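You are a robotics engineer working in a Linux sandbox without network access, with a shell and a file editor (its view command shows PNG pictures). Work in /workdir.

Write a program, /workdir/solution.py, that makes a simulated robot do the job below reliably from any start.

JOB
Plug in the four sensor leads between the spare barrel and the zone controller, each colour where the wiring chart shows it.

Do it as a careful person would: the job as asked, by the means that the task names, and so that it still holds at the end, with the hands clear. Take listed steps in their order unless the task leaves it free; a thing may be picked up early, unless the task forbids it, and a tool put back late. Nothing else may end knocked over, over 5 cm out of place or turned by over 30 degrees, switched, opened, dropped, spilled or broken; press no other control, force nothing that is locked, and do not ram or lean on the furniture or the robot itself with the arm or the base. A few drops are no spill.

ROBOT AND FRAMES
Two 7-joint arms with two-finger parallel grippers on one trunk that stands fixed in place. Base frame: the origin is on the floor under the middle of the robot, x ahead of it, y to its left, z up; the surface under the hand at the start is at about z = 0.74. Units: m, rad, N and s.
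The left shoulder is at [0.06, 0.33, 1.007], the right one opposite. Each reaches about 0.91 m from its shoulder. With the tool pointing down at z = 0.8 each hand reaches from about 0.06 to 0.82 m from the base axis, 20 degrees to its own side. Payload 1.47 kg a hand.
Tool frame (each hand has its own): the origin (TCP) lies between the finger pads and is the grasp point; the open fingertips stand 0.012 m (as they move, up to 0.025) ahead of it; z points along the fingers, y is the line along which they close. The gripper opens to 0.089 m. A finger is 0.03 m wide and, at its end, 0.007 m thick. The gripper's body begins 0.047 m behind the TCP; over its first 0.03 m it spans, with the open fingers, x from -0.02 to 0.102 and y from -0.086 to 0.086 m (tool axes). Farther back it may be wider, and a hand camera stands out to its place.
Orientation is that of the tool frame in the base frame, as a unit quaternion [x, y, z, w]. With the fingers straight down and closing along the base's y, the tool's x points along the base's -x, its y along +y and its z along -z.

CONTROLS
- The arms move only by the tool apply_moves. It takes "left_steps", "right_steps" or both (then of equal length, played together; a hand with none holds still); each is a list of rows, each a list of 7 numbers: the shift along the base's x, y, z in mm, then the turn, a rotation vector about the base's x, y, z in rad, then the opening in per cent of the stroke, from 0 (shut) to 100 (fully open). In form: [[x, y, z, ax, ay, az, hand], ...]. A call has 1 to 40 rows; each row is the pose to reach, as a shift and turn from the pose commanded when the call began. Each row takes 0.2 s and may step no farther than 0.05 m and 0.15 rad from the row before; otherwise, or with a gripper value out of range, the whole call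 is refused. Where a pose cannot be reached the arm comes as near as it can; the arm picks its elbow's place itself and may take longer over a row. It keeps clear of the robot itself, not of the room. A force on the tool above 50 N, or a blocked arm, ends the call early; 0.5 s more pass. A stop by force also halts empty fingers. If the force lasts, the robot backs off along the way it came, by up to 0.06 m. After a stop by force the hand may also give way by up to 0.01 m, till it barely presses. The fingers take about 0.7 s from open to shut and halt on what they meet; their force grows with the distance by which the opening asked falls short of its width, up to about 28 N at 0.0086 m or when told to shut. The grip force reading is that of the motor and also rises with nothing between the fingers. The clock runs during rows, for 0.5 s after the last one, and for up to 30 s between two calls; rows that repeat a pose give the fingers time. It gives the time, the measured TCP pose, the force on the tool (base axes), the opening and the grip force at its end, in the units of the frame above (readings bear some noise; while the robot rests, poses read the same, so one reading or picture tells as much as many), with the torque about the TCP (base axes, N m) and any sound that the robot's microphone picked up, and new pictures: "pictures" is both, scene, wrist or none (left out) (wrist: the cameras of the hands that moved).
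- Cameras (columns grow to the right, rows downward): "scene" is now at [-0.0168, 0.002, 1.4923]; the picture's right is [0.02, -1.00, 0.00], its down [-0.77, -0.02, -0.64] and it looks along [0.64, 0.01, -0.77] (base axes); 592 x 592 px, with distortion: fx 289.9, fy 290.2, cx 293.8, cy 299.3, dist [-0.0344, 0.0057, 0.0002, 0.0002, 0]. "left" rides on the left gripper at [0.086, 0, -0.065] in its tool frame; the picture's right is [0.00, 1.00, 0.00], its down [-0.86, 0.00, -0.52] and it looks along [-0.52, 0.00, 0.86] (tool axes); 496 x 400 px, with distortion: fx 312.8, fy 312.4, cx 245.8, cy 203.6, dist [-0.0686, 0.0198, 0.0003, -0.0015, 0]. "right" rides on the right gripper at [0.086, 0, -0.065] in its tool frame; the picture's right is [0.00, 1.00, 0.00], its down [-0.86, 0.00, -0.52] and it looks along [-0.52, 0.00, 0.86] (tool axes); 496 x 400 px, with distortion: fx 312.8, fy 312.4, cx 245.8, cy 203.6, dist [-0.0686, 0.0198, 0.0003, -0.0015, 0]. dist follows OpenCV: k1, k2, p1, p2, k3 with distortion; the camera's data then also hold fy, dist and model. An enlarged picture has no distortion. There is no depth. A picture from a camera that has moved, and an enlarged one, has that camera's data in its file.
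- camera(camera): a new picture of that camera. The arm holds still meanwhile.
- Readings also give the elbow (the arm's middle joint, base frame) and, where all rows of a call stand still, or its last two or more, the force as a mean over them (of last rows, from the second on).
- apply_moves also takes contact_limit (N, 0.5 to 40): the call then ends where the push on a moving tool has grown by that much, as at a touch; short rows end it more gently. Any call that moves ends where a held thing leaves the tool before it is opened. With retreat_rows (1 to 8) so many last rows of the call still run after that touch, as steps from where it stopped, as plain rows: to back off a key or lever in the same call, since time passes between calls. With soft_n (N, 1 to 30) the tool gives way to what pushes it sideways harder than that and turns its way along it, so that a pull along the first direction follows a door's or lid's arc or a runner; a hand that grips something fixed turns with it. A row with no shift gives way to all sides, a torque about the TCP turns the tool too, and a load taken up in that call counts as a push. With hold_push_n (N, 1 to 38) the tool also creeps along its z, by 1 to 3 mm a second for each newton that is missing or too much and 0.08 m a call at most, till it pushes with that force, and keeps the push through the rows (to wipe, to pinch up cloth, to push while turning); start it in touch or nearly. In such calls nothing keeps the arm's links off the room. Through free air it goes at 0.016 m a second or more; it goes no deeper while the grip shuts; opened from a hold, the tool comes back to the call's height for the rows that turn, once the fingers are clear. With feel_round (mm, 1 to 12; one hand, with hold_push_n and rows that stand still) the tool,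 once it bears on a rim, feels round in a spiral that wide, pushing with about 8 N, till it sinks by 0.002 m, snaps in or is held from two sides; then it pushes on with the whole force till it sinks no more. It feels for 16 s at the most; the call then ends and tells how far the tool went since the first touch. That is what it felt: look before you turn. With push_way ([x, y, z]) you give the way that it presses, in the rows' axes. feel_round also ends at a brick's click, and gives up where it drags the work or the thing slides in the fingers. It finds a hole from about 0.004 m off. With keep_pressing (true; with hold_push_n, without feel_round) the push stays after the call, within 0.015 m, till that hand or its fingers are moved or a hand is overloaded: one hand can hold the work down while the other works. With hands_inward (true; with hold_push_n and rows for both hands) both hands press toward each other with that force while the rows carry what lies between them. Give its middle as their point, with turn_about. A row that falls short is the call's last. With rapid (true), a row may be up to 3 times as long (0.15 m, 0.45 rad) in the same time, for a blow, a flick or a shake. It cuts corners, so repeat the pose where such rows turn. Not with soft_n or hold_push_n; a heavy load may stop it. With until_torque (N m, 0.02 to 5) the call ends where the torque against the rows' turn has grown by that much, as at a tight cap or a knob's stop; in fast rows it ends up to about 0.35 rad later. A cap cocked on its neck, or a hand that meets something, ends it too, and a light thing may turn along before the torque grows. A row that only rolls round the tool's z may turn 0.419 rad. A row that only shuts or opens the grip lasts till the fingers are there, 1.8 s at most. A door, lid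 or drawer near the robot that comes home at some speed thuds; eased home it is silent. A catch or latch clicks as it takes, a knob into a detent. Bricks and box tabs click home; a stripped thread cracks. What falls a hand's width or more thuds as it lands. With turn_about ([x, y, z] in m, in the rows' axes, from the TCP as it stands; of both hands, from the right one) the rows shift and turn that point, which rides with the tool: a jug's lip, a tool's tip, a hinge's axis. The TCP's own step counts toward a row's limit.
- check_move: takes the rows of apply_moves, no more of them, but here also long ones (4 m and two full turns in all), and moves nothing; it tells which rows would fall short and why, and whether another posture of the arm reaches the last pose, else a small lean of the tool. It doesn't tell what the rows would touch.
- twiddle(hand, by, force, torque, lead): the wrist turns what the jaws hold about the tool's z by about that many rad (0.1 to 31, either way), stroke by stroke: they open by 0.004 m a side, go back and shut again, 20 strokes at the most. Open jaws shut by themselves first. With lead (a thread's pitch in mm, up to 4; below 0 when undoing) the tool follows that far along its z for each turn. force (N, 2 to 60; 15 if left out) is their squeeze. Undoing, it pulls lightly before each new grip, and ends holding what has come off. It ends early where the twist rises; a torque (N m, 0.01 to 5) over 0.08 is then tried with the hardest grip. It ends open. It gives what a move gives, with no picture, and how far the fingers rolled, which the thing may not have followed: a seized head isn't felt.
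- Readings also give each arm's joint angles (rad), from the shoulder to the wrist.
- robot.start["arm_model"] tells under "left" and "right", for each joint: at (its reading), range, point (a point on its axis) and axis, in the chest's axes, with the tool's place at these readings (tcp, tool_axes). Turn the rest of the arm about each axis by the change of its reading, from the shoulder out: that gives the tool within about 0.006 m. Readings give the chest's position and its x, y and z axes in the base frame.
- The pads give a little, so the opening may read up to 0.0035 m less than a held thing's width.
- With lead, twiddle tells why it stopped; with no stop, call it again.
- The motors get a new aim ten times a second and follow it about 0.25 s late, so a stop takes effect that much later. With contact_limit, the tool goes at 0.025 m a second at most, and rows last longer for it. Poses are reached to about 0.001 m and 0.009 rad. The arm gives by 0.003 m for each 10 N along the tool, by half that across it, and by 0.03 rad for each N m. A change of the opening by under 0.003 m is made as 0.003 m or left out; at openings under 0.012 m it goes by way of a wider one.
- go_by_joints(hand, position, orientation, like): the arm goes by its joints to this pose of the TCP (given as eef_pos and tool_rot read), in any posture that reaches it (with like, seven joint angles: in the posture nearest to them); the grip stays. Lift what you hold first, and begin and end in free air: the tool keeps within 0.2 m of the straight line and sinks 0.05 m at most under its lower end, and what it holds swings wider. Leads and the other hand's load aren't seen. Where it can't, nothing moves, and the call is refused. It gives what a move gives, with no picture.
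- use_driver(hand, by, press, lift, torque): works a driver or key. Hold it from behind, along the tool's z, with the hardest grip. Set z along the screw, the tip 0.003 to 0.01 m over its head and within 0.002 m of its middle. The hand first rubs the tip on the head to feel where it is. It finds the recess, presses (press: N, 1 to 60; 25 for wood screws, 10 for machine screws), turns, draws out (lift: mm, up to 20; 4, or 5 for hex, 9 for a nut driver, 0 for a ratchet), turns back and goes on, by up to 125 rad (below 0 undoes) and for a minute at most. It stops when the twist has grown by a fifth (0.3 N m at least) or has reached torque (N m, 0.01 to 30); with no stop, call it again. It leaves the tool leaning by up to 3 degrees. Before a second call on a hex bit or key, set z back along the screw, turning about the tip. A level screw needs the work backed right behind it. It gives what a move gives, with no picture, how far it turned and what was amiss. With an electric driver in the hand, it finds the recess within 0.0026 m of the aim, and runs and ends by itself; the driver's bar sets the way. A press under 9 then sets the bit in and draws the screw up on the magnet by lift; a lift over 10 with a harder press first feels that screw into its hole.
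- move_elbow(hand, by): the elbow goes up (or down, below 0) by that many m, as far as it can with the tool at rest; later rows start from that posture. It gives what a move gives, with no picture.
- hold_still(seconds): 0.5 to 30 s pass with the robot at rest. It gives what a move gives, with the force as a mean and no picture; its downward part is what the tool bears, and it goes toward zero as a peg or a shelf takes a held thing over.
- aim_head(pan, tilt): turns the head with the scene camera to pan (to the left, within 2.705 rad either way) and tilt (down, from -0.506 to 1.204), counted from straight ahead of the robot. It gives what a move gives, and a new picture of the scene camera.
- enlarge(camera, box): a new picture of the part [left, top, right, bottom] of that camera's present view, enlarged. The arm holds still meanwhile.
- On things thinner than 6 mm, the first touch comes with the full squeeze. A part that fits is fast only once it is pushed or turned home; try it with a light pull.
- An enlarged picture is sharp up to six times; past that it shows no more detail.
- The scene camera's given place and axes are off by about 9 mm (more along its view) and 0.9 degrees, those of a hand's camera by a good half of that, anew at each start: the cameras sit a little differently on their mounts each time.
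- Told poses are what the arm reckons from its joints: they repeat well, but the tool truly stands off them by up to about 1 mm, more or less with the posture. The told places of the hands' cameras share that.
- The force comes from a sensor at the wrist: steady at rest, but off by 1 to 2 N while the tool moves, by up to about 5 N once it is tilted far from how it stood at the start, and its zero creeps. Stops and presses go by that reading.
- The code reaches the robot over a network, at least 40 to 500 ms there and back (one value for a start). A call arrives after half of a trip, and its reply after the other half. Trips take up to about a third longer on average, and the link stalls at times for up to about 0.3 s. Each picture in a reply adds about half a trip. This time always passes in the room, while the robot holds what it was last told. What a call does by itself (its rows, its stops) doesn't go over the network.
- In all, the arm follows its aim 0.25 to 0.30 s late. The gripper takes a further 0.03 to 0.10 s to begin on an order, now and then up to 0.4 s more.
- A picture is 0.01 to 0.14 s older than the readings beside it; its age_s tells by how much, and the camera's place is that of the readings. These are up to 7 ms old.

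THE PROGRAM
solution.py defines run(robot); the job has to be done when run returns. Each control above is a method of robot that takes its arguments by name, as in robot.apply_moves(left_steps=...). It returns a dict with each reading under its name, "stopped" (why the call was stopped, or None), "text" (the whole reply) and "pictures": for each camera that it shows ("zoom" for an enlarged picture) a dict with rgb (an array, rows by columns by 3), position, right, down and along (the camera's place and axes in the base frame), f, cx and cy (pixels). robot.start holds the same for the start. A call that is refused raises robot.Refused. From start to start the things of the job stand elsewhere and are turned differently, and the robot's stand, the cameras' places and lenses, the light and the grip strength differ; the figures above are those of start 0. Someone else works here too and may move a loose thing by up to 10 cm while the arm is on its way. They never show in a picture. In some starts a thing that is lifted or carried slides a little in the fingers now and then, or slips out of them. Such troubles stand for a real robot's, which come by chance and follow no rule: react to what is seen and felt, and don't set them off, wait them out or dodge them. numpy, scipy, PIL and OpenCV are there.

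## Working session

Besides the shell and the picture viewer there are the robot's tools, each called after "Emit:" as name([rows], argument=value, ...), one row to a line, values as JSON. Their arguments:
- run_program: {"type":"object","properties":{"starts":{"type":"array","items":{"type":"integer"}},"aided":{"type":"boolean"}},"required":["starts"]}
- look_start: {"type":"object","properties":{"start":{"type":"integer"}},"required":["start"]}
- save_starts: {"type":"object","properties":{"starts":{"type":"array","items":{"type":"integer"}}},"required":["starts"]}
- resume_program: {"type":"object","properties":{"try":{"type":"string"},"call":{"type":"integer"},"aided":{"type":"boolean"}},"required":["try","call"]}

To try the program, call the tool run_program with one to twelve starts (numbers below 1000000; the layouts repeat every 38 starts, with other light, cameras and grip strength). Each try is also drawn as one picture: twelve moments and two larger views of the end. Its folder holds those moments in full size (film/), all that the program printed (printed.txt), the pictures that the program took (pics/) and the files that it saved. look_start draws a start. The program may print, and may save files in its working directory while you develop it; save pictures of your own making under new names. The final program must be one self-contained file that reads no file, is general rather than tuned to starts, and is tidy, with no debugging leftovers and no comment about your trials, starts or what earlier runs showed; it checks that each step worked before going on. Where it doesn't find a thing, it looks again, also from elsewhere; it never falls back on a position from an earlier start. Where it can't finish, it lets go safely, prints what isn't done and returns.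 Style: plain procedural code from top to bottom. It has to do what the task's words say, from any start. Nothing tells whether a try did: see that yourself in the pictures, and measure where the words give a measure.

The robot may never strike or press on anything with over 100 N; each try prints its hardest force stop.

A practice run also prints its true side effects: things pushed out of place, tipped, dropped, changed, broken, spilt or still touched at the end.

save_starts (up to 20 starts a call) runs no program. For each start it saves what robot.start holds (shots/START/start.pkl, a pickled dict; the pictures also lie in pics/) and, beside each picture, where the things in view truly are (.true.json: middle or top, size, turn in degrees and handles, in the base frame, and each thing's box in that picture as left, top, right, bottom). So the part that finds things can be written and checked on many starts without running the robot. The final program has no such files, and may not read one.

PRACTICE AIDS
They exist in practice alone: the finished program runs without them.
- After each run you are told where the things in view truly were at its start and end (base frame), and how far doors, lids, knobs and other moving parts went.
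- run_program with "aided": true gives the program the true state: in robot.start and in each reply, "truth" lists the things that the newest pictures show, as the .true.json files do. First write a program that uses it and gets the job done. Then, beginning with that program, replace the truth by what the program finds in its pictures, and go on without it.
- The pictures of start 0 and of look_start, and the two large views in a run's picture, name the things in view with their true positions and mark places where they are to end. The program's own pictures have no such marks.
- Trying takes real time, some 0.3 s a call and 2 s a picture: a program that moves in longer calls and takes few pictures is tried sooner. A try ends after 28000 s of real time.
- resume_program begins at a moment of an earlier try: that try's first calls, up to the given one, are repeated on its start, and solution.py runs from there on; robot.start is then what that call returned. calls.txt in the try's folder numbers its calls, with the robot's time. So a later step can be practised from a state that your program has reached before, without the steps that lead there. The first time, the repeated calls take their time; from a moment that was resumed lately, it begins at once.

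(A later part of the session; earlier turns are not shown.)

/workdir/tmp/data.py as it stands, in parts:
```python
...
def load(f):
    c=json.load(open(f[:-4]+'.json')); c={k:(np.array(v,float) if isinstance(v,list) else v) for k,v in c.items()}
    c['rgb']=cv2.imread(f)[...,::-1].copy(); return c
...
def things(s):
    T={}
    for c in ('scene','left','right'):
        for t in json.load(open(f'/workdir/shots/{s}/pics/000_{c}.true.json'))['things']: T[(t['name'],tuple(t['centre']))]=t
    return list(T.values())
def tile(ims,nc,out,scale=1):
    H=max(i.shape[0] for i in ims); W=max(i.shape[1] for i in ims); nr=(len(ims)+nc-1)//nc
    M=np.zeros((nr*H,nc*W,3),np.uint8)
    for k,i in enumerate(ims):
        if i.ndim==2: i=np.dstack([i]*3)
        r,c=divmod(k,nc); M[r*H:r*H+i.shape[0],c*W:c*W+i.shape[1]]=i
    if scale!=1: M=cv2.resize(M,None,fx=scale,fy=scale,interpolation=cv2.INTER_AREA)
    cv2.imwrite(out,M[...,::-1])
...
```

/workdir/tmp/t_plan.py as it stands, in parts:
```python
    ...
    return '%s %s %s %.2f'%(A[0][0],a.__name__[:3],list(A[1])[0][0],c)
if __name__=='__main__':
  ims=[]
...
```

```bash
cd /workdir; ls runs | tail -15; for s in 7 14 17 5 2 30 29; do echo "== $s"; grep -E "call|FAILED|^  press" runs/024_start$s/log.txt | cut -c1-170; done
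```

```text
021_start19
021_start3
021_start5
022_start13
023_start13
024_start0
024_start14
024_start17
024_start2
024_start24
024_start29
024_start30
024_start4
024_start5
024_start7
== 7
0 call 18 gR 2.79 left (0.491 0.022 -0)
1 call 30 gL 2.57 left (0.449 0.132 32) (0.331 -0.090 1) (0.434 0.222 -18)
2 call 48 gL 2.52 left (0.435 0.223 -19) (0.323 -0.137 1) (0.435 0.178 -19)
3 call 66 gC 1.95 left(0.315 0.009 227) right(0.367 -0.074 -129) (0.265 0.059 227)
  press 88 l True 4/5 5/5 7/6 7/8 9/12 9/14 9/15 10/18 13/15* 14/17 14/20 14/4 | yz 0.2,-0.3 0.4,0.2 0.2,-0.3
  press 104 r True 5/0 6/3 9/3 9/3 11/7 12/8 13/9 15/9 16/11* 16/14 16/19 16/0 | yz -0.5,-0.2 -0.6,0.2 -0.9,-0.3
4 call 122 yL 0.77 left (0.305 -0.256 97) (0.380 0.266 1) (0.290 -0.121 167)
5 call 143 wL 1.74 left (0.179 -0.191 -33) (0.361 0.055 1) (0.344 -0.266 -3)
  FAILED take
6 call 157 yL 1.85 left (0.374 -0.116 240) (0.422 0.225 1) (0.224 -0.011 140)
7 call 176 wL 0.57 left (0.179 -0.191 147) (0.348 0.000 1) (0.224 -0.296 157)
  FAILED lower
  FAILED take
8 call 189 wL 0.79 left (0.201 -0.200 -11) (0.356 0.001 1) (0.231 -0.320 -21)
9 call 207 wC 0.63 right(0.368 -0.181 -288) left(0.316 -0.073 71) (0.398 -0.271 -288)
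  press 230 r True 2/5 5/4 6/6 8/6 9/8 9/10 10/12 11/16 11/17 12/19 13/17 16/18* 16/21 16/25 16/0 | yz -0.1,-0.5 -0.7,0.6 -0.7,-0.4
  press 249 l True 4/2 5/3 6/3 8/4 9/6 10/8 10/10 12/9 14/9* 14/12 14/15 14/0 | yz 0.3,-0.4 0.6,-0.0 0.6,-0.4
10 call 267 yC 0.11 right(0.391 0.145 62) left(0.331 0.177 36) (0.421 0.045 62)
  FAILED look_closely
  FAILED take
11 call 275 yC 0.46 right(0.391 0.145 62) left(0.331 0.177 36) (0.421 0.045 62)
  press 296 r True 2/1 3/3 5/3 6/4 8/7 8/9 10/10 11/10* 13/12 13/14 13/1 | yz -0.4,0.2 -0.5,0.4 -0.4,0.2
  press 311 l True 4/3 5/5 7/4 8/6 9/9 10/10 10/12 12/12 14/12* 15/15 15/19 14/1 | yz 0.3,-0.2 0.3,-0.1 0.3,-0.4
12 call 331 rC 0.11 right(0.303 0.066 -81) left(0.256 0.053 283) (0.453 0.006 -81)
  press 356 r True 4/2 5/4 6/6 9/4 9/7 10/10 11/12 11/15 12/17 14/14 16/16* 16/20 16/22 16/1 | yz -0.3,-0.0 -1.1,0.6 -0.7,-0.0
  press 374 l True 3/4 4/6 6/4 7/8 8/10 8/12 9/14 12/11* 13/12 13/18 13/1 | yz 0.0,-0.6 0.1,-0.1 0.3,-0.3
13 call 391 END []
== 14
0 call 18 wL 1.59 left (0.385 -0.207 172) (0.418 0.160 1) (0.430 -0.147 182)
1 call 38 wC 1.27 right(0.385 0.098 -273) left(0.468 0.074 100) (0.255 0.018 -273)
  press 63 r True 3/2 3/4 4/5 7/5 8/6 8/9 9/12 9/14 10/17 10/19 13/16* 15/18 15/22 14/2 | yz -0.7,-0.0 -1.2,0.9 -1.2,0.1
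  press 81 l True 4/2 5/5 6/5 8/6 8/8 9/11 10/13 10/16 12/14 15/14* 15/19 15/23 15/-0 | yz -0.6,-0.0 -0.2,0.4 -0.2,-0.4
2 call 104 gR 0.78 left (0.514 0.309 0)
3 call 114 gL 0.64 left (0.469 0.401 250) (0.410 -0.116 1) (0.409 0.236 180)
4 call 134 gL 0.68 right (0.433 0.239 -24) (0.383 -0.300 1) (0.463 0.014 -14)
5 call 152 gC 0.04 left(0.351 -0.160 267) right(0.410 -0.239 -87) (0.271 -0.100 267)
  press 175 l True 3/2 4/3 7/3 8/4 9/7 9/9 10/11 12/11 14/11* 14/14 15/18 14/0 | yz -0.8,0.1 -0.4,0.4 -0.2,-0.1
  press 191 r True 2/4 5/2 6/3 7/3 9/6 10/7 11/9 12/9 15/9* 15/14 15/15 15/0 | yz 0.1,-0.6 -0.9,-0.1 -0.9,-0.1
6 call 209 rC 0.04 right(0.334 0.130 -103) left(0.293 0.144 256) (0.474 0.100 -103)
  press 232 r True 3/4 6/3 7/4 9/4 10/6 10/8 11/10 12/12 14/12 15/12* 16/16 16/19 16/0 | yz -0.2,0.2 -1.0,0.5 -1.0,-0.1
  press 249 l True 3/2 4/4 6/4 8/7 9/8 10/9 10/12 13/11 14/12* 14/15 15/21 14/-1 | yz -0.7,-0.5 -0.5,0.2 -0.5,-0.5
7 call 267 yC 0.16 left(0.360 -0.010 73) right(0.317 0.000 -288) (0.490 0.090 73)
  press 292 l True 3/1 5/4 6/6 8/4 10/7 10/9 10/11 11/14 12/17 15/12* 16/17 16/19 16/-1 | yz -0.1,0.1 -0.1,0.1 -0.1,0.0
  press 309 r True 1/4 3/2 4/4 6/4 7/6 8/9 9/11 10/12 11/12 13/12* 14/17 14/20 13/0 | yz -0.3,-0.4 -1.0,0.3 -1.0,-0.0
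8 call 332 END []
== 17
0 call 18 wL 0.53 left (0.252 -0.189 1) (0.336 0.096 1) (0.342 -0.219 1)
1 call 36 wL 2.42 left (0.320 -0.227 -16) (0.286 0.074 1) (0.305 -0.227 4)
2 call 54 wC 2.09 right(0.236 -0.002 -272) left(0.339 -0.005 104) (0.196 -0.092 -272)
  press 79 r True 5/2 6/5 8/4 9/6 10/8 10/10 11/12 12/14 15/12* 16/13 16/18 15/1 | yz 0.9,0.4 0.7,0.7 0.6,0.4
  press 95 l True 5/0 6/2 8/3 10/4 11/6 12/8 13/9 15/9* 17/11 17/14 17/0 | yz 0.2,-0.5 0.4,-0.3 0.3,-0.1
3 call 112 rL 3.51 left (0.377 0.345 90) (0.220 -0.046 1) (0.332 0.270 160)
4 call 131 rL 3.53 right (0.314 0.280 -186) (0.234 -0.088 1) (0.269 0.235 -186)
5 call 153 rL 3.60 right (0.239 0.237 -156) (0.284 -0.100 1) (0.209 0.192 -166)
6 call 174 yL 3.20 left (0.416 -0.241 -12) (0.358 0.296 1) (0.401 -0.031 8)
7 call 194 yL 2.51 left (0.430 -0.014 272) (0.399 0.309 1) (0.250 0.031 152)
8 call 217 gL 2.08 right (0.202 0.156 -29) (0.375 -0.316 1) (0.367 0.081 1)
9 call 235 gC 0.11 left(0.338 -0.215 275) right(0.434 -0.056 -77) (0.198 -0.025 275)
  press 262 l True 4/5 5/6 8/5 8/8 9/12 10/14 10/15 11/19 14/16* 15/18 15/22 15/3 | yz 0.2,0.1 0.1,0.8 0.2,-0.1
  press 278 r True 5/0 7/2 8/3 9/3 10/5 11/7 12/10 14/9 16/10* 16/12 16/17 16/-0 | yz 0.6,-0.2 0.8,0.1 1.0,-0.2
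10 call 296 yL 0.99 left (0.328 -0.112 6) (0.298 0.084 1) (0.328 -0.217 6)
  FAILED lower
  FAILED take
11 call 307 rL 1.12 right (0.272 0.177 -180) (0.392 -0.308 1) (0.242 -0.048 -150)
12 call 326 rC 0.53 left(0.387 -0.227 -17) right(0.317 -0.281 -44) (0.407 -0.117 -17)
  press 349 l True 3/3 4/4 6/5 7/5 8/10 8/10 9/14 10/16 11/18 13/14* 14/18 14/21 14/-0 | yz 0.1,-1.5 -0.0,-1.1 -0.0,-1.3
  press 366 r True 5/2 6/4 7/6 9/5 10/9 11/10 11/13 12/14 13/14 15/14* 16/16 16/20 16/2 | yz 0.7,0.6 1.2,0.9 0.7,0.2
13 call 387 yL 1.03 left (0.324 -0.113 132) (0.279 0.103 1) (0.234 -0.218 172)
14 call 408 yC 0.14 left(0.278 0.028 74) right(0.188 -0.019 -290) (0.408 -0.012 74)
  press 433 l True 5/1 6/2 8/3 10/4 11/6 12/8 13/10 14/9 17/10* 17/13 17/18 17/-0 | yz 0.2,-0.0 0.3,-0.0 0.4,0.1
  press 449 r True 3/4 4/6 5/8 7/5 7/8 8/11 8/14 9/16 9/17 10/20 14/16* 14/20 14/24 14/-1 | yz 1.1,0.2 0.7,0.8 0.8,-0.0
15 call 471 END []
== 5
0 call 20 wL 0.28 right (0.536 -0.283 -186) (0.522 0.081 1) (0.491 -0.223 -186)
1 call 42 wC 0.06 right(0.482 0.021 -283) left(0.563 -0.013 90) (0.342 -0.059 -283)
  press 67 r True 5/1 7/3 8/3 10/5 11/7 12/9 14/10 15/9* 16/11 16/16 16/4 | yz 0.2,-0.1 0.2,0.2 0.2,-0.0
  press 82 l True 4/3 5/6 5/8 8/6 8/9 9/13 10/15 10/18 11/21 14/16* 15/20 15/22 14/2 | yz 0.1,-0.1 0.0,0.8 0.1,0.1
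2 call 103 gL 0.66 left (0.583 0.301 250) (0.513 -0.089 1) (0.448 0.301 190)
3 call 125 gL 0.86 left (0.530 0.353 74) (0.493 -0.048 1) (0.530 0.293 174)
4 call 145 gR 0.87 left (0.608 0.281 0)
5 call 155 gL 0.90 left (0.483 0.348 -9) (0.549 -0.049 1) (0.438 0.243 21)
6 call 175 gL 1.07 left (0.476 0.347 158) (0.515 -0.012 1) (0.476 0.287 188)
7 call 196 gC 0.04 left(0.477 0.051 277) right(0.541 0.070 -98) (0.367 0.131 277)
  press 221 l True 2/3 4/5 5/4 7/5 7/7 9/11 9/13 11/13 12/13* 13/16 13/20 13/0 | yz 0.1,0.2 0.3,0.6 0.1,0.2
  press 237 r False 4/1 4/5 4/9 4/14 5/16 5/19 6/23 6/25 6/29 6/31 5/3 | yz 0.3,-1.1 0.3,-2.0 0.4,-3.1
  press 251 r True 12/6 12/10 12/14 13/17 13/20 13/24 13/25 16/21 17/24 21/23* 21/17 21/-1 21/9 | yz 0.1,0.6 0.2,1.0 0.1,-1.5
8 call 274 yC 0.14 right(0.381 -0.059 -285) left(0.425 -0.068 74) (0.341 -0.269 -285)
  FAILED look_closely
  FAILED take
9 call 298 rC 0.14 right(0.412 0.077 -74) left(0.369 0.068 283) (0.582 0.017 -74)
  press 323 r True 4/1 6/4 6/6 9/4 9/6 10/10 11/14 12/15 16/10* 16/14 16/19 16/0 | yz -0.2,-0.3 -0.1,0.1 0.0,-0.0
  press 339 l True 2/3 3/6 4/7 6/5 7/9 7/12 8/14 9/18 10/20 13/15* 13/18 13/23 13/-0 | yz -0.0,-0.2 -0.0,0.3 0.2,-0.1
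10 call 360 yC 0.44 left(0.391 -0.112 59) right(0.372 -0.055 -308) (0.571 0.008 59)
  press 385 l True 4/3 5/6 5/7 8/6 8/10 9/13 9/16 10/18 11/21 11/23 14/18* 15/22 15/25 15/-2 | yz 0.1,0.8 -0.1,1.1 0.0,-0.0
  press 403 r True 3/3 5/5 7/4 8/6 9/9 9/12 13/9* 14/10 14/14 14/-1 | yz 0.2,0.1 0.4,0.7 -0.2,0.1
11 call 423 END []
== 2
0 call 18 rL 2.73 left (0.511 0.297 65) (0.421 -0.132 1) (0.391 0.237 185)
1 call 39 rC 2.56 left(0.387 -0.031 276) right(0.473 0.090 -82) (0.297 0.139 276)
  FAILED look_closely
  FAILED take
2 call 65 rL 2.80 right (0.289 0.207 -111) (0.520 -0.148 1) (0.334 0.087 -141)
3 call 83 rC 2.53 right(0.441 -0.128 -38) left(0.502 -0.064 -57) (0.381 -0.178 -38)
  press 104 r True 4/3 6/5 7/5 8/8 9/10 9/12 10/15 12/14 14/14* 15/17 15/22 14/3 | yz 1.3,-0.7 1.5,-0.0 1.6,-0.2
  press 120 l True 4/4 5/6 7/6 8/7 9/11 9/14 10/17 11/20 14/17* 15/19 15/21 14/0 | yz 0.2,-0.4 0.7,0.1 0.4,-0.1
4 call 138 gL 3.41 left (0.483 0.197 88) (0.382 -0.135 1) (0.393 0.167 178)
5 call 159 yC 1.89 left(0.416 -0.169 95) right(0.372 -0.174 -265) (0.536 -0.099 95)
  press 183 l True 4/3 5/6 8/4 8/7 9/10 10/12 10/14 11/17 13/14 15/15* 15/20 15/23 15/-0 | yz 0.4,-0.5 0.6,-0.1 0.6,-0.9
  press 200 r True 4/3 5/4 7/4 8/6 8/9 9/11 10/14 13/12 14/12* 14/16 15/20 14/2 | yz 1.2,-0.0 1.4,0.5 1.3,-0.1
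6 call 220 wL 2.46 right (0.497 -0.415 -326) (0.347 -0.106 1) (0.527 -0.370 -326)
7 call 242 gC 1.07 left(0.400 -0.047 277) right(0.451 0.028 -78) (0.300 0.163 277)
  FAILED lower
  FAILED take
8 call 271 gC 1.32 left(0.397 -0.047 283) right(0.451 0.028 -78) (0.297 0.163 283)
  press 294 l True 4/2 5/4 6/5 8/4 9/7 10/10 10/12 11/14 14/13 15/13* 15/17 15/21 15/-0 | yz 0.6,-0.0 0.7,0.6 0.5,-0.0
  press 311 r True 5/2 6/3 8/3 9/4 10/6 11/9 13/9 15/9* 16/9 16/13 15/1 | yz 1.2,-0.0 1.4,0.5 1.5,-0.0
9 call 330 wC 0.04 left(0.461 -0.165 173) right(0.392 -0.202 -185) (0.501 -0.055 173)
  FAILED look_closely
  FAILED take
10 call 356 wC 0.39 left(0.463 -0.167 176) right(0.390 -0.200 -183) (0.513 -0.057 176)
  FAILED look_closely
  FAILED take
11 call 386 wL 0.49 right (0.561 -0.362 -343) (0.326 -0.156 1) (0.546 -0.362 -313)
12 call 409 wC 0.43 left(0.439 -0.176 192) right(0.378 -0.246 -166) (0.469 -0.076 192)
  press 434 l True 4/0 6/3 8/3 9/4 10/5 11/8 12/11 14/9 16/9* 16/13 16/17 16/0 | yz 0.6,-0.4 0.7,-0.0 0.9,-0.4
  press 450 r True 4/3 6/3 8/4 9/6 10/8 10/11 11/14 14/11* 15/11 15/16 15/3 | yz 1.6,-0.5 1.5,-0.0 1.4,-0.2
13 call 471 END []
== 30
0 call 18 wL 4.24 right (0.569 -0.259 9) (0.470 -0.026 1) (0.464 -0.349 -1)
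  FAILED lower
  FAILED take
1 call 28 gL 4.36 right (0.441 0.146 1) (0.527 0.042 1) (0.321 0.281 41)
  FAILED take
2 call 42 wL 4.31 right (0.569 -0.259 9) (0.470 -0.026 1) (0.464 -0.349 -1)
  FAILED lower
  FAILED take
3 call 52 wR 4.51 right (0.591 -0.096 -0)
  FAILED lower
4 call 60 wL 4.55 right (0.552 -0.256 -27) (0.460 0.024 1) (0.477 -0.316 3)
5 call 78 gL 3.01 left (0.450 0.148 -19) (0.460 -0.035 1) (0.510 0.283 -9)
6 call 96 wC 1.06 right(0.401 -0.128 -260) left(0.493 -0.047 87) (0.341 -0.168 -260)
  press 119 r True 3/2 5/4 6/4 7/6 8/7 9/9 10/12 12/11 14/11* 14/14 14/20 14/3 | yz -1.2,-1.3 -1.0,-0.8 -1.0,-1.3
  press 135 l True 4/2 6/1 6/5 8/8 10/5 11/8 11/10 12/13 12/16 13/18 13/20 17/15* 17/21 17/22 17/0 | yz -0.2,-0.3 1.0,0.5 0.8,-0.1
7 call 158 gR 0.80 left (0.591 0.173 0)
  FAILED lower
8 call 166 gL 0.96 left (0.497 0.283 3) (0.373 -0.023 1) (0.467 0.283 -17)
9 call 184 gL 1.05 left (0.453 0.286 11) (0.506 0.021 1) (0.348 0.286 31)
10 call 202 gC 0.19 left(0.407 0.069 322) right(0.506 0.109 -63) (0.307 0.139 322)
  press 226 l True 0/3 3/2 4/5 5/9 6/11 7/11 7/14 8/19 8/22 9/23 10/23 11/24 15/21 16/23* 17/26 18/28 18/2 | yz -0.6,-0.9 0.6,-1.4 0.6,-0.5
  press 247 r True 2/1 2/3 3/5 5/4 7/6 7/10 8/12 9/14 9/16 12/14* 13/15 14/19 13/-0 | yz -0.5,-0.1 -0.9,0.4 -1.1,-0.3
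11 call 270 rC 0.05 right(0.368 0.034 -107) left(0.326 0.048 254) (0.518 -0.016 -107)
  press 294 r True 1/4 2/5 3/8 5/6 6/8 7/12 7/14 7/17 8/20 9/22 9/23 13/19* 13/23 14/25 13/-0 | yz -0.8,0.1 -1.0,0.8 -1.1,-0.1
  press 313 l True 4/4 6/3 8/5 8/8 9/11 10/13 12/11 14/11* 14/15 14/20 14/2 | yz 0.6,0.2 0.5,0.1 0.9,-0.0
12 call 334 yC 0.08 left(0.372 -0.070 90) right(0.329 -0.073 -270) (0.552 -0.040 90)
  press 359 l True 4/3 5/5 6/7 8/5 9/8 10/12 10/13 11/16 11/18 15/16* 16/16 16/21 15/0 | yz 0.5,-0.3 0.6,0.3 0.6,-0.0
  press 376 r True 2/0 3/2 5/2 6/4 7/6 8/8 10/8 12/8* 13/9 13/13 12/0 | yz -0.8,-0.5 -0.8,-0.4 -0.8,-0.5
13 call 397 END []
== 29
0 call 18 gR 2.09 left (0.622 0.132 0)
1 call 28 gL 1.71 left (0.586 0.248 39) (0.503 -0.028 1) (0.511 0.293 -1)
2 call 46 gC 1.17 left(0.439 0.105 294) right(0.512 0.038 -83) (0.349 0.135 294)
  press 69 l True 5/1 6/3 9/3 10/5 11/7 11/9 14/9 15/9* 16/10 17/15 16/3 | yz 0.0,0.1 0.1,0.4 0.5,0.2
  press 84 r True 3/4 3/6 4/8 7/6 7/9 8/13 9/16 9/17 10/20 13/15* 13/21 14/24 13/-1 | yz -0.2,-0.0 -0.2,0.3 -0.3,-0.3
3 call 107 rC 0.12 left(0.394 0.190 285) right(0.437 0.201 -75) (0.344 0.400 285)
  FAILED look_closely
  FAILED take
4 call 131 rC 0.44 right(0.383 0.230 -53) left(0.372 0.192 321) (0.563 0.090 -53)
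  press 157 r True 4/2 6/3 8/3 9/5 10/7 11/10 12/9 14/9* 15/14 15/16 14/1 | yz -0.2,-0.0 -0.1,0.2 -0.2,-0.3
  press 172 l True 5/0 6/2 7/5 7/6 10/5 11/8 12/12 12/15 13/16 16/14* 17/15 17/19 17/-1 | yz -0.4,0.7 0.3,0.3 0.2,0.2
5 call 193 yL 0.53 right (0.524 -0.224 -111) (0.418 0.144 1) (0.524 -0.164 -161)
6 call 214 yC 2.52 right(0.429 0.069 -244) left(0.506 0.054 111) (0.369 -0.051 -244)
  FAILED lower
  FAILED take
7 call 245 yL 2.54 left (0.457 -0.176 11) (0.442 0.208 1) (0.502 -0.101 11)
8 call 263 yC 2.29 right(0.419 0.129 -268) left(0.498 0.127 105) (0.349 0.019 -268)
  press 288 r True 3/3 4/5 7/5 7/7 8/10 9/12 9/14 11/13 13/13* 13/15 14/20 13/-2 | yz -0.2,-0.2 -0.1,0.0 -0.5,-0.5
  press 304 l True 4/3 6/6 7/6 9/6 10/10 10/12 11/16 12/19 12/20 15/16* 16/20 16/24 16/3 | yz 0.4,0.1 0.3,0.6 0.3,0.0
9 call 327 wL 0.48 left (0.325 -0.085 39) (0.505 0.188 1) (0.430 -0.190 -11)
10 call 345 wL 0.55 left (0.372 -0.165 -37) (0.467 0.043 1) (0.372 -0.270 -17)
11 call 363 wC 0.20 left(0.464 -0.100 87) right(0.409 -0.022 -298) (0.604 0.060 87)
  press 388 l True 5/1 6/3 8/3 9/5 10/6 11/10 14/9 15/9* 16/13 16/18 16/3 | yz 0.1,0.1 0.0,0.2 -0.1,-0.3
  press 403 r True 4/2 5/5 5/6 8/4 9/7 9/10 10/13 11/14 12/18 15/14* 15/17 16/21 15/0 | yz -0.0,-0.2 -0.0,0.4 -0.3,-0.2
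12 call 424 END []
```

View /workdir/runs/024_start7/maps.png

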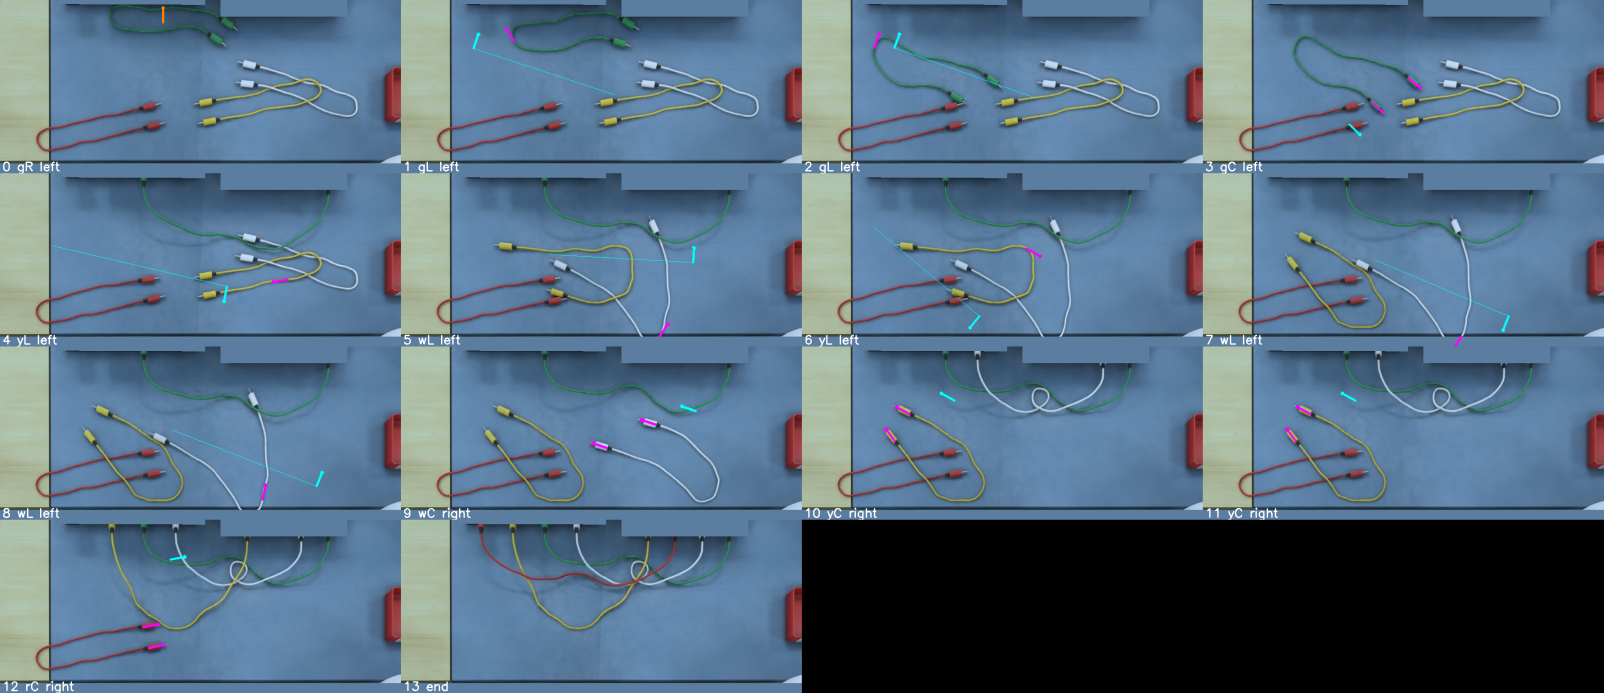

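View /workdir/runs/024_start17/maps.png

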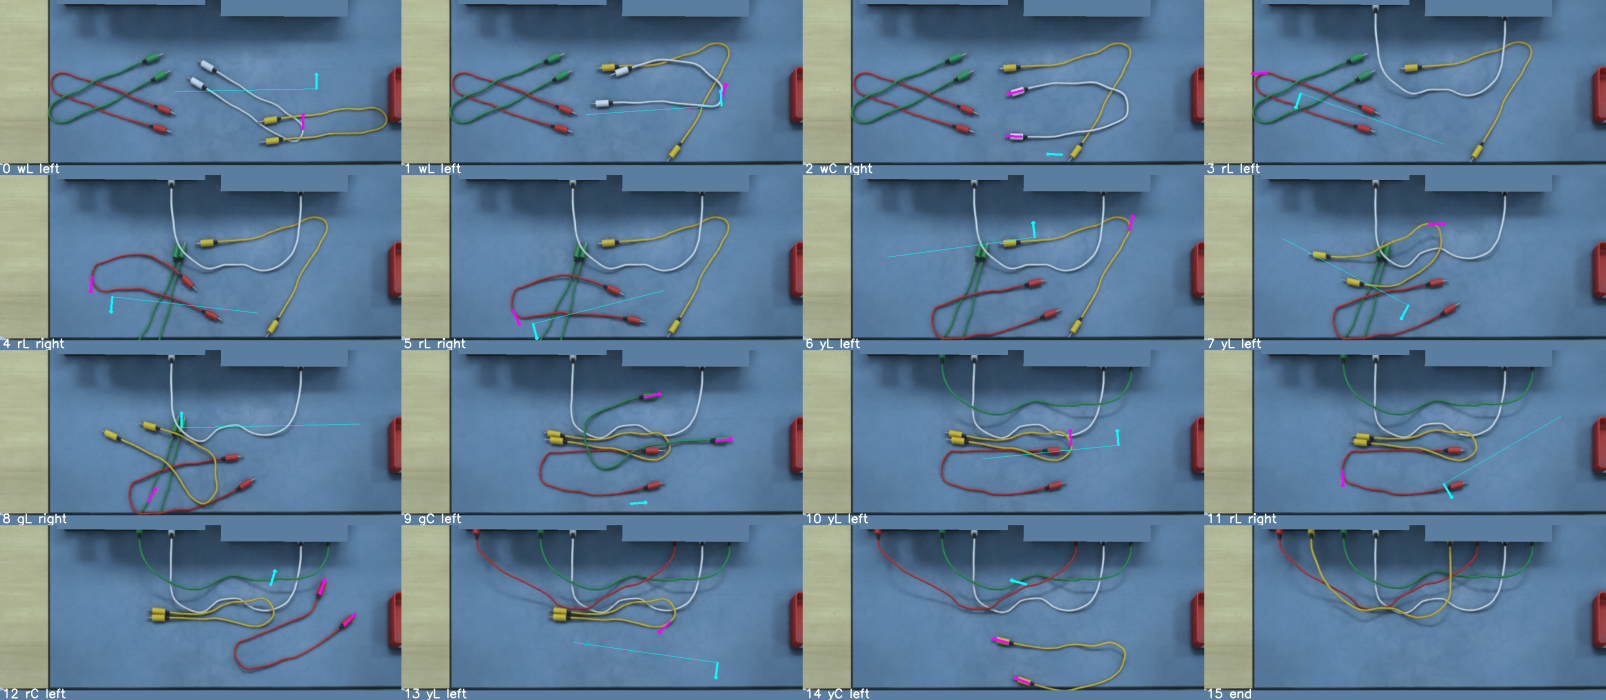

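View /workdir/runs/024_start2/maps.png

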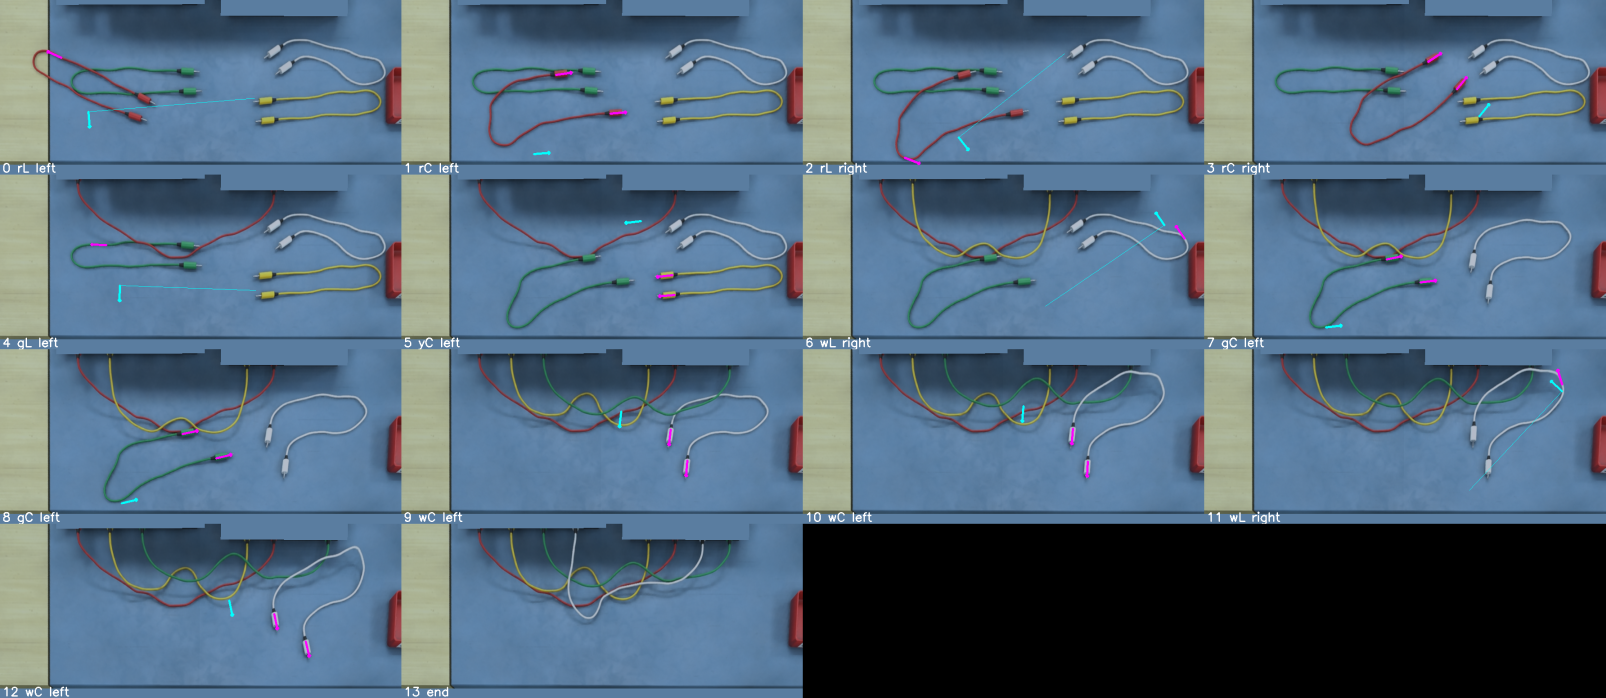

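View /workdir/runs/024_start5/maps.png

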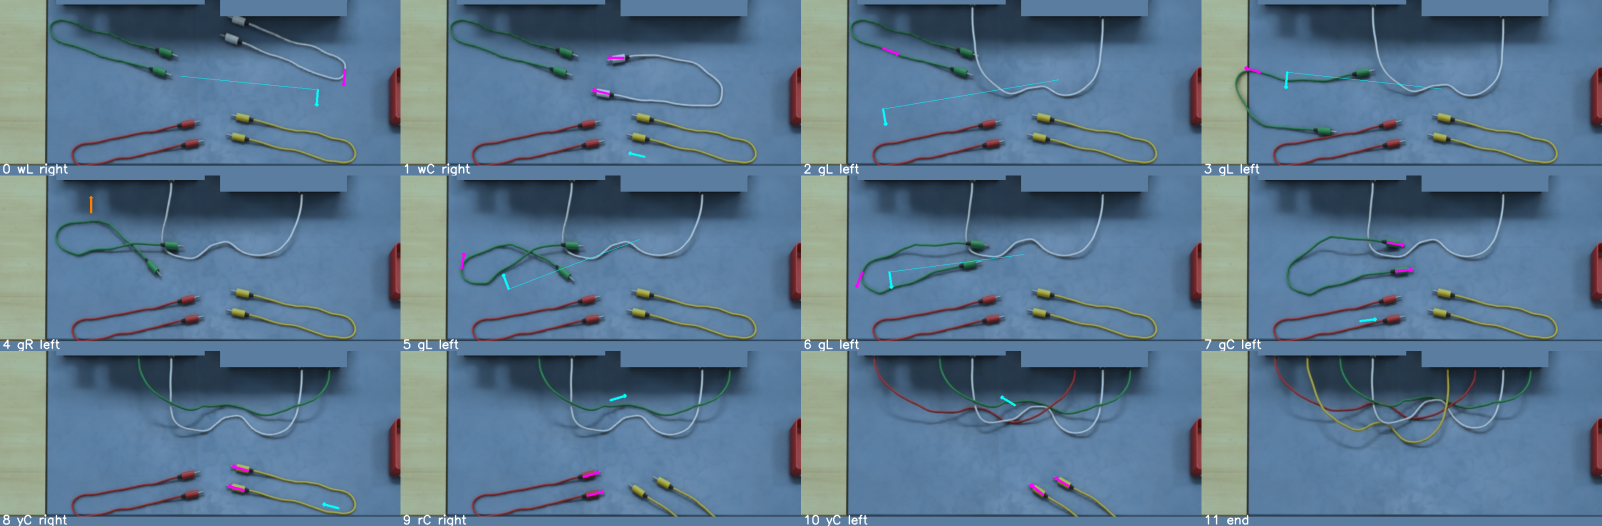

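```bash
cd /workdir; cat tmp/replay.py; cat tmp/data.py | head -40; sed -n '/^10 call 267/,/^11 call/p' runs/024_start7/log.txt | cut -c1-260; sed -n '/^8 call 274/,/^9 call/p' runs/024_start5/log.txt | cut -c1-260;  sed -n '/^9 call 330/,/^10 call/p' runs/024_start2/log.txt | cut -c1-260; sed -n 265,276p runs/024_start7/calls.txt | cut -c1-200; ls runs/024_start7/pics | head -20; ls runs/024_start7
```

```text
from data import *
import time,sys,re
for f in sorted(glob.glob('/workdir/src/p?_*.py')): exec(open(f).read())
CC=dict(zip(COLOURS,((255,0,0),(255,255,0),(0,255,0),(255,255,255))))
def replay(run,k):
    """map k of a run; sets the state too"""
    d=f'/workdir/runs/{run}/'; S=pickle.load(open(d+f'state{k}.pkl','rb')); fixtures.update(S['fixtures']); station.update(S['station'])
    plugged.clear(); plugged.update(S['plugged']); setbacks[:]=S['setbacks']; landings[:]=S['landings']; tries.clear(); tries.update({(globals()[a],c):n for (a,c),n in S['tries'].items()})
    z=sorted(glob.glob(d+'pics/*_zoom.png'),key=lambda f:int(os.path.basename(f).split('_')[0]))[1:]
    face=max(p[0] for p in fixtures.values())
    return bench_map([corrected(load(f),S['head']) for f in z[2*k:2*k+2]],(station['edge']-.03,fixtures['controller'][1]-.3),(face+.05,fixtures['barrel'][1]+.33))
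def pic(b): return np.ascontiguousarray(np.clip(np.exp(b['tint'])*[90,125,160],0,255).astype(np.uint8))
import json, glob, numpy as np, cv2, os, pickle
def load(f):
    c=json.load(open(f[:-4]+'.json')); c={k:(np.array(v,float) if isinstance(v,list) else v) for k,v in c.items()}
    c['rgb']=cv2.imread(f)[...,::-1].copy(); return c
def survey(s):
    return [d for d in sorted(glob.glob(f'/workdir/runs/0*_start{s}')) if int(os.path.basename(d)[:3]) in (8,9)][0]+'/pics/'
def things(s):
    T={}
    for c in ('scene','left','right'):
        for t in json.load(open(f'/workdir/shots/{s}/pics/000_{c}.true.json'))['things']: T[(t['name'],tuple(t['centre']))]=t
    return list(T.values())
def tile(ims,nc,out,scale=1):
    H=max(i.shape[0] for i in ims); W=max(i.shape[1] for i in ims); nr=(len(ims)+nc-1)//nc
    M=np.zeros((nr*H,nc*W,3),np.uint8)
    for k,i in enumerate(ims):
        if i.ndim==2: i=np.dstack([i]*3)
        r,c=divmod(k,nc); M[r*H:r*H+i.shape[0],c*W:c*W+i.shape[1]]=i
    if scale!=1: M=cv2.resize(M,None,fx=scale,fy=scale,interpolation=cv2.INTER_AREA)
    cv2.imwrite(out,M[...,::-1])
def pics(s):
    p=survey(s); z=sorted(glob.glob(p+'*_zoom.png')); l=sorted(glob.glob(p+'*_left.png')); r=sorted(glob.glob(p+'*_right.png')); sc=sorted(glob.glob(p+'*_scene.png'))
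    return dict(tl=z[0],tr=z[1],chart=z[2],over=z[3],zleft=z[4],zright=z[5],left=l[1],right=r[1],left2=l[2],right2=r[2],scene=sc[1])
10 call 267 yC 0.11 right(0.391 0.145 62) left(0.331 0.177 36) (0.421 0.045 62)
  FAILED look_closely
  FAILED take
    273 by joints right []
11 call 275 yC 0.46 right(0.391 0.145 62) left(0.331 0.177 36) (0.421 0.045 62)
8 call 274 yC 0.14 right(0.381 -0.059 -285) left(0.425 -0.068 74) (0.341 -0.269 -285)
    281 r  [0.3868, -0.0546, 0.7673] 74 -6 0 o 0.0133 
  FAILED look_closely
  FAILED take
9 call 298 rC 0.14 right(0.412 0.077 -74) left(0.369 0.068 283) (0.582 0.017 -74)
9 call 330 wC 0.04 left(0.461 -0.165 173) right(0.392 -0.202 -185) (0.501 -0.055 173)
    337 l  [0.4592, -0.1649, 0.7672] 174 -6 0 o 0.0127 
  FAILED look_closely
  FAILED take
10 call 356 wC 0.39 left(0.463 -0.167 176) right(0.390 -0.200 -183) (0.513 -0.057 176)
265 711.6 s apply_moves
266 712.0 s enlarge
267 712.5 s enlarge
268 718.8 s apply_moves
269 719.1 s camera
270 721.3 s apply_moves
271 725.1 s apply_moves
272 726.2 s apply_moves
273 727.9 s go_by_joints
274 728.3 s enlarge
275 728.8 s enlarge
276 735.9 s apply_moves
000_left.json
000_left.png
000_right.json
000_right.png
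000_scene.json
000_scene.png
003_scene.json
003_scene.png
006_left.json
006_left.png
008_left.json
008_left.png
014_right.json
014_right.png
016_right.json
016_right.png
020_zoom.json
020_zoom.png
021_zoom.json
021_zoom.png
calls.txt
film
film.png
log.txt
maps.png
pics
press.pkl
printed.txt
solution.py
state0.pkl
state1.pkl
state10.pkl
state11.pkl
state12.pkl
state13.pkl
state2.pkl
state3.pkl
state4.pkl
state5.pkl
state6.pkl
state7.pkl
state8.pkl
state9.pkl
```

```bash
cd /workdir/tmp; cat > t_look.py <<'E'
from replay import *
# hand pictures of given (run, step): all hand pictures between the zooms of step k and k+1
def handpics(run,k):
    d=f'/workdir/runs/{run}/'; fs=sorted(glob.glob(d+'pics/*.png'),key=lambda f:int(os.path.basename(f).split('_')[0]))
    z=[i for i,f in enumerate(fs) if 'zoom' in f][1:]
    return fs[z[2*k+1]+1:z[2*k+2]] if 2*k+2<len(z) else fs[z[2*k+1]+1:]
if __name__=='__main__':
    ims=[]
    for a in sys.argv[1:]:
        run,k=a.split(':'); k=int(k); f=handpics(run,k)[-1]; v=load(f); im=v['rgb'].copy()
        cv2.putText(im,a+' '+os.path.basename(f),(5,20),0,.6,(255,255,255),2); ims.append(im); print(a,[os.path.basename(x) for x in handpics(run,k)])
    tile(ims,3,'a.png')
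E
python3 t_look.py 024_start7:10 024_start5:8 024_start2:1 024_start2:9 024_start2:10 024_start29:3; grep -E "call|FAILED" ../runs/024_start0/log.txt | cut -c1-150
```

```text
024_start7:10 ['312_right.png']
024_start5:8 ['321_right.png', '329_left.png']
024_start2:1 ['056_left.png', '067_right.png']
024_start2:9 ['380_left.png', '390_right.png']
024_start2:10 ['408_left.png', '417_right.png', '419_right.png']
024_start29:3 ['139_left.png', '149_right.png']
0 call 18 wC 2.68 right(0.511 -0.000 -258) left(0.554 0.011 99) (0.401 -0.080 -258)
1 call 78 gR 0.79 left (0.621 0.278 0)
2 call 88 gL 0.77 left (0.557 0.353 78) (0.427 -0.058 1) (0.377 0.308 8)
3 call 106 rC 0.08 left(0.401 0.097 279) right(0.464 0.090 -90) (0.341 0.257 279)
4 call 169 yC 0.09 right(0.420 -0.041 -279) left(0.465 -0.046 81) (0.340 -0.211 -279)
  FAILED look_closely
  FAILED take
5 call 193 yL 0.28 left (0.341 -0.281 -10) (0.464 0.014 1) (0.356 -0.281 -20)
6 call 211 yC 0.31 right(0.424 -0.046 -288) left(0.476 -0.106 90) (0.344 -0.256 -288)
  FAILED look_closely
  FAILED take
7 call 237 yL 0.58 right (0.325 -0.265 22) (0.452 0.088 1) (0.400 -0.265 -8)
8 call 257 yC 0.54 right(0.412 0.001 -279) left(0.488 -0.124 83) (0.342 -0.259 -279)
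  FAILED look_closely
  FAILED take
9 call 285 yC 0.68 left(0.403 0.003 50) right(0.414 -0.159 36) (0.363 0.023 50)
10 call 341 END []
```

View /workdir/tmp/a.png

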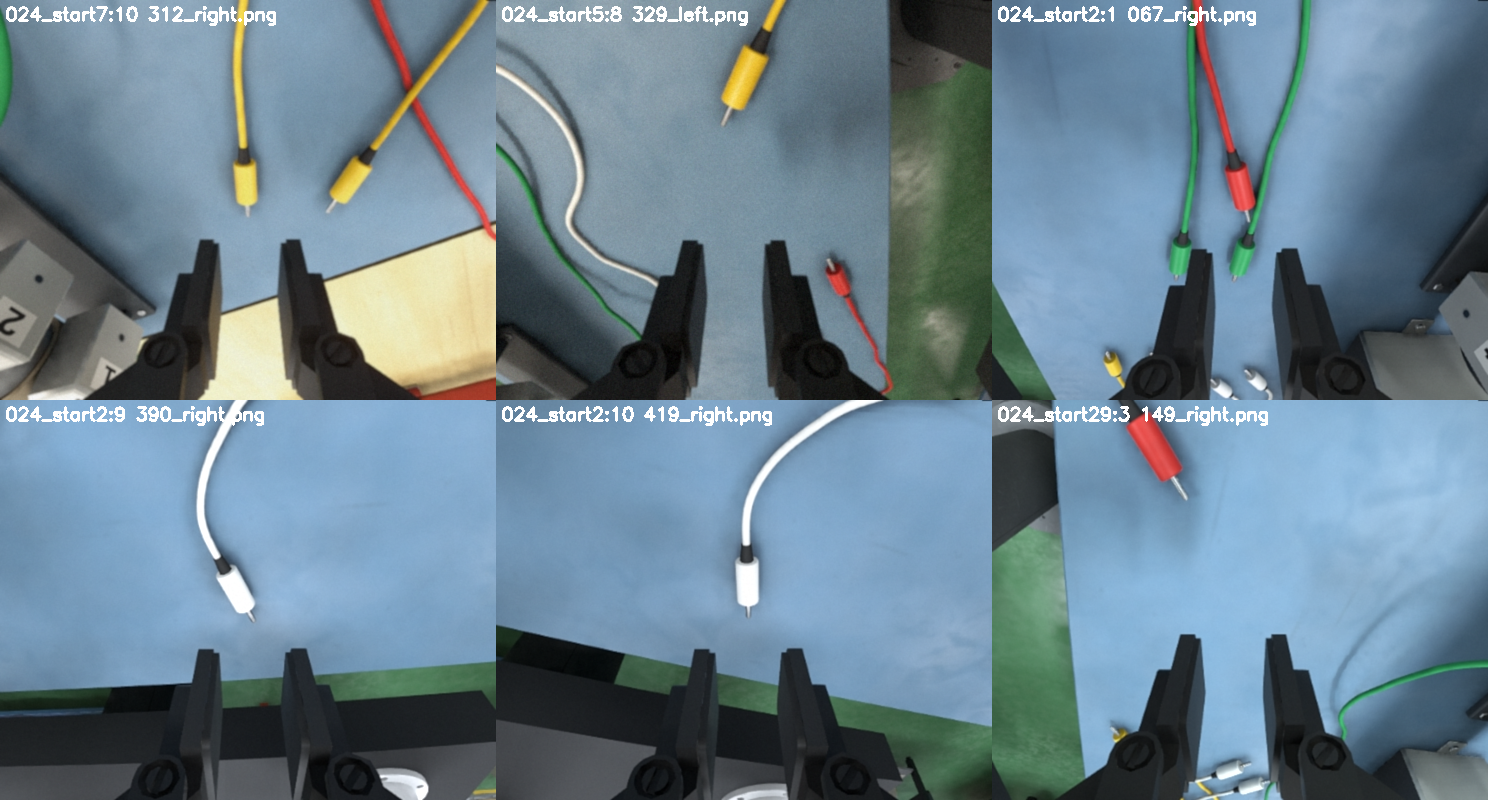

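```bash
cd /workdir/tmp; cat t_plan.py; python3 -c "
from data import *
for t in things(30): print({k:v for k,v in t.items() if k!='box'})
" | cut -c1-220 | head -30; ls ../shots | wc -l; nproc; free -g
```

```text
from t_cab import *
exec(open('../src/p5_move.py').read()+open('../src/p6_act.py').read()+open('../src/p7_plan.py').read())
station['wiring']={'red': {'barrel': 0, 'controller': 1}, 'yellow': {'barrel': 1, 'controller': 0}, 'green': {'barrel': 2, 'controller': 3}, 'white': {'barrel': 3, 'controller': 2}}
def drawplan(im,b,P):
    def arrow(p,col,n=30):
        q=cells(b,place(patch((0,n),(0,)),p[:3])).astype(int); cv2.arrowedLine(im,tuple(map(int,q[0])),tuple(map(int,q[1])),col,3)
    line=lambda p,q,col,w: cv2.line(im,*[tuple(map(int,cells(b,x))) for x in (p,q)],col,w)
    c,a,A=P
    if a is None: return 'NONE'
    if a.__name__=='connect':
        for g in A[1].values(): arrow(g,(255,0,255))
        if A[2] is not None: arrow(A[2],CC[A[0]]); line(A[2],list(A[1].values())[0],CC[A[0]],1)
    elif a.__name__=='lay_anew': arrow(A[2],(255,0,255)); arrow(A[4],(0,255,255)); line(A[3],A[4],CC[A[0]],2)
    elif a.__name__=='rake': arrow(A[2],(255,128,0))
    return '%s %s %s %.2f'%(A[0][0],a.__name__[:3],list(A[1])[0][0],c)
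if __name__=='__main__':
  ims=[]
  for s in sys.argv[1:]:
    b=smap(int(s)); im=np.ascontiguousarray(np.clip(np.exp(b['tint'])*[90,125,160],0,255).astype(np.uint8))
    t=time.time(); plugged.clear(); P=next_plan(b,set()); print(drawplan(im,b,P),end='; ')
    pl={c:find_plugs(b,c)[:2] for c in COLOURS}
    for k in ('white','green'):
        if k!=P[2][0]: print(drawplan(im,b,min([NO_PLAN]+plans_for(b,k,pl,set()),key=lambda p:p[0])),end='; ')
    im=np.ascontiguousarray(im[::-1,::-1][20:,20:-40]); cv2.putText(im,s,(5,im.shape[0]-6),0,1.1,(255,0,0),2); ims.append(im); print('%.1fs'%(time.time()-t))
  tile(ims,4,'a.png',.5)
{'name': 'red sensor lead', 'centre': [0.386, 0.167, 0.743], 'corners': [[0.435, 0.269, 0.742], [0.401, 0.275, 0.742], [0.327, 0.056, 0.746], [0.369, 0.043, 0.746]], 'top_z': 0.747}
{'name': 'red sensor plug', 'centre': [0.32, 0.033, 0.746], 'size': [0.013, 0.013, 0.052], 'yaw': 103.0, 'tilt': 90, 'foot_top_z': [0.74, 0.753]}
{'name': 'red sensor plug', 'centre': [0.361, 0.02, 0.746], 'size': [0.013, 0.013, 0.052], 'yaw': 159.0, 'tilt': 90, 'foot_top_z': [0.74, 0.753]}
{'name': 'yellow sensor lead', 'centre': [0.358, -0.207, 0.743], 'corners': [[0.378, -0.31, 0.742], [0.372, -0.082, 0.746], [0.329, -0.085, 0.746], [0.347, -0.314, 0.742]], 'top_z': 0.747}
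{'name': 'yellow sensor plug', 'centre': [0.327, -0.061, 0.746], 'size': [0.013, 0.013, 0.052], 'yaw': 180.0, 'tilt': 90, 'foot_top_z': [0.74, 0.753]}
{'name': 'yellow sensor plug', 'centre': [0.371, -0.058, 0.746], 'size': [0.013, 0.013, 0.052], 'yaw': 179.0, 'tilt': 90, 'foot_top_z': [0.74, 0.753]}
{'name': 'green sensor lead', 'centre': [0.492, 0.047, 0.743], 'corners': [[0.579, -0.04, 0.746], [0.446, 0.147, 0.742], [0.422, 0.133, 0.742], [0.544, -0.068, 0.746]], 'top_z': 0.747}
{'name': 'green sensor plug', 'centre': [0.559, -0.087, 0.746], 'size': [0.013, 0.013, 0.052], 'yaw': -145.0, 'tilt': 90, 'foot_top_z': [0.74, 0.753]}
{'name': 'green sensor plug', 'centre': [0.593, -0.059, 0.746], 'size': [0.013, 0.013, 0.052], 'yaw': -145.0, 'tilt': 90, 'foot_top_z': [0.74, 0.753]}
{'name': 'white sensor lead', 'centre': [0.552, -0.159, 0.743], 'corners': [[0.603, -0.239, 0.742], [0.524, -0.039, 0.746], [0.485, -0.06, 0.746], [0.552, -0.257, 0.742]], 'top_z': 0.747}
{'name': 'white sensor plug', 'centre': [0.474, -0.039, 0.746], 'size': [0.013, 0.013, 0.052], 'yaw': -171.0, 'tilt': 90, 'foot_top_z': [0.74, 0.753]}
{'name': 'white sensor plug', 'centre': [0.512, -0.018, 0.746], 'size': [0.013, 0.013, 0.052], 'yaw': 134.0, 'tilt': 90, 'foot_top_z': [0.74, 0.753]}
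38
2
               total        used        free      shared  buff/cache   available
Mem:               3           0           3           0           0           3
Swap:              0           0           0
```

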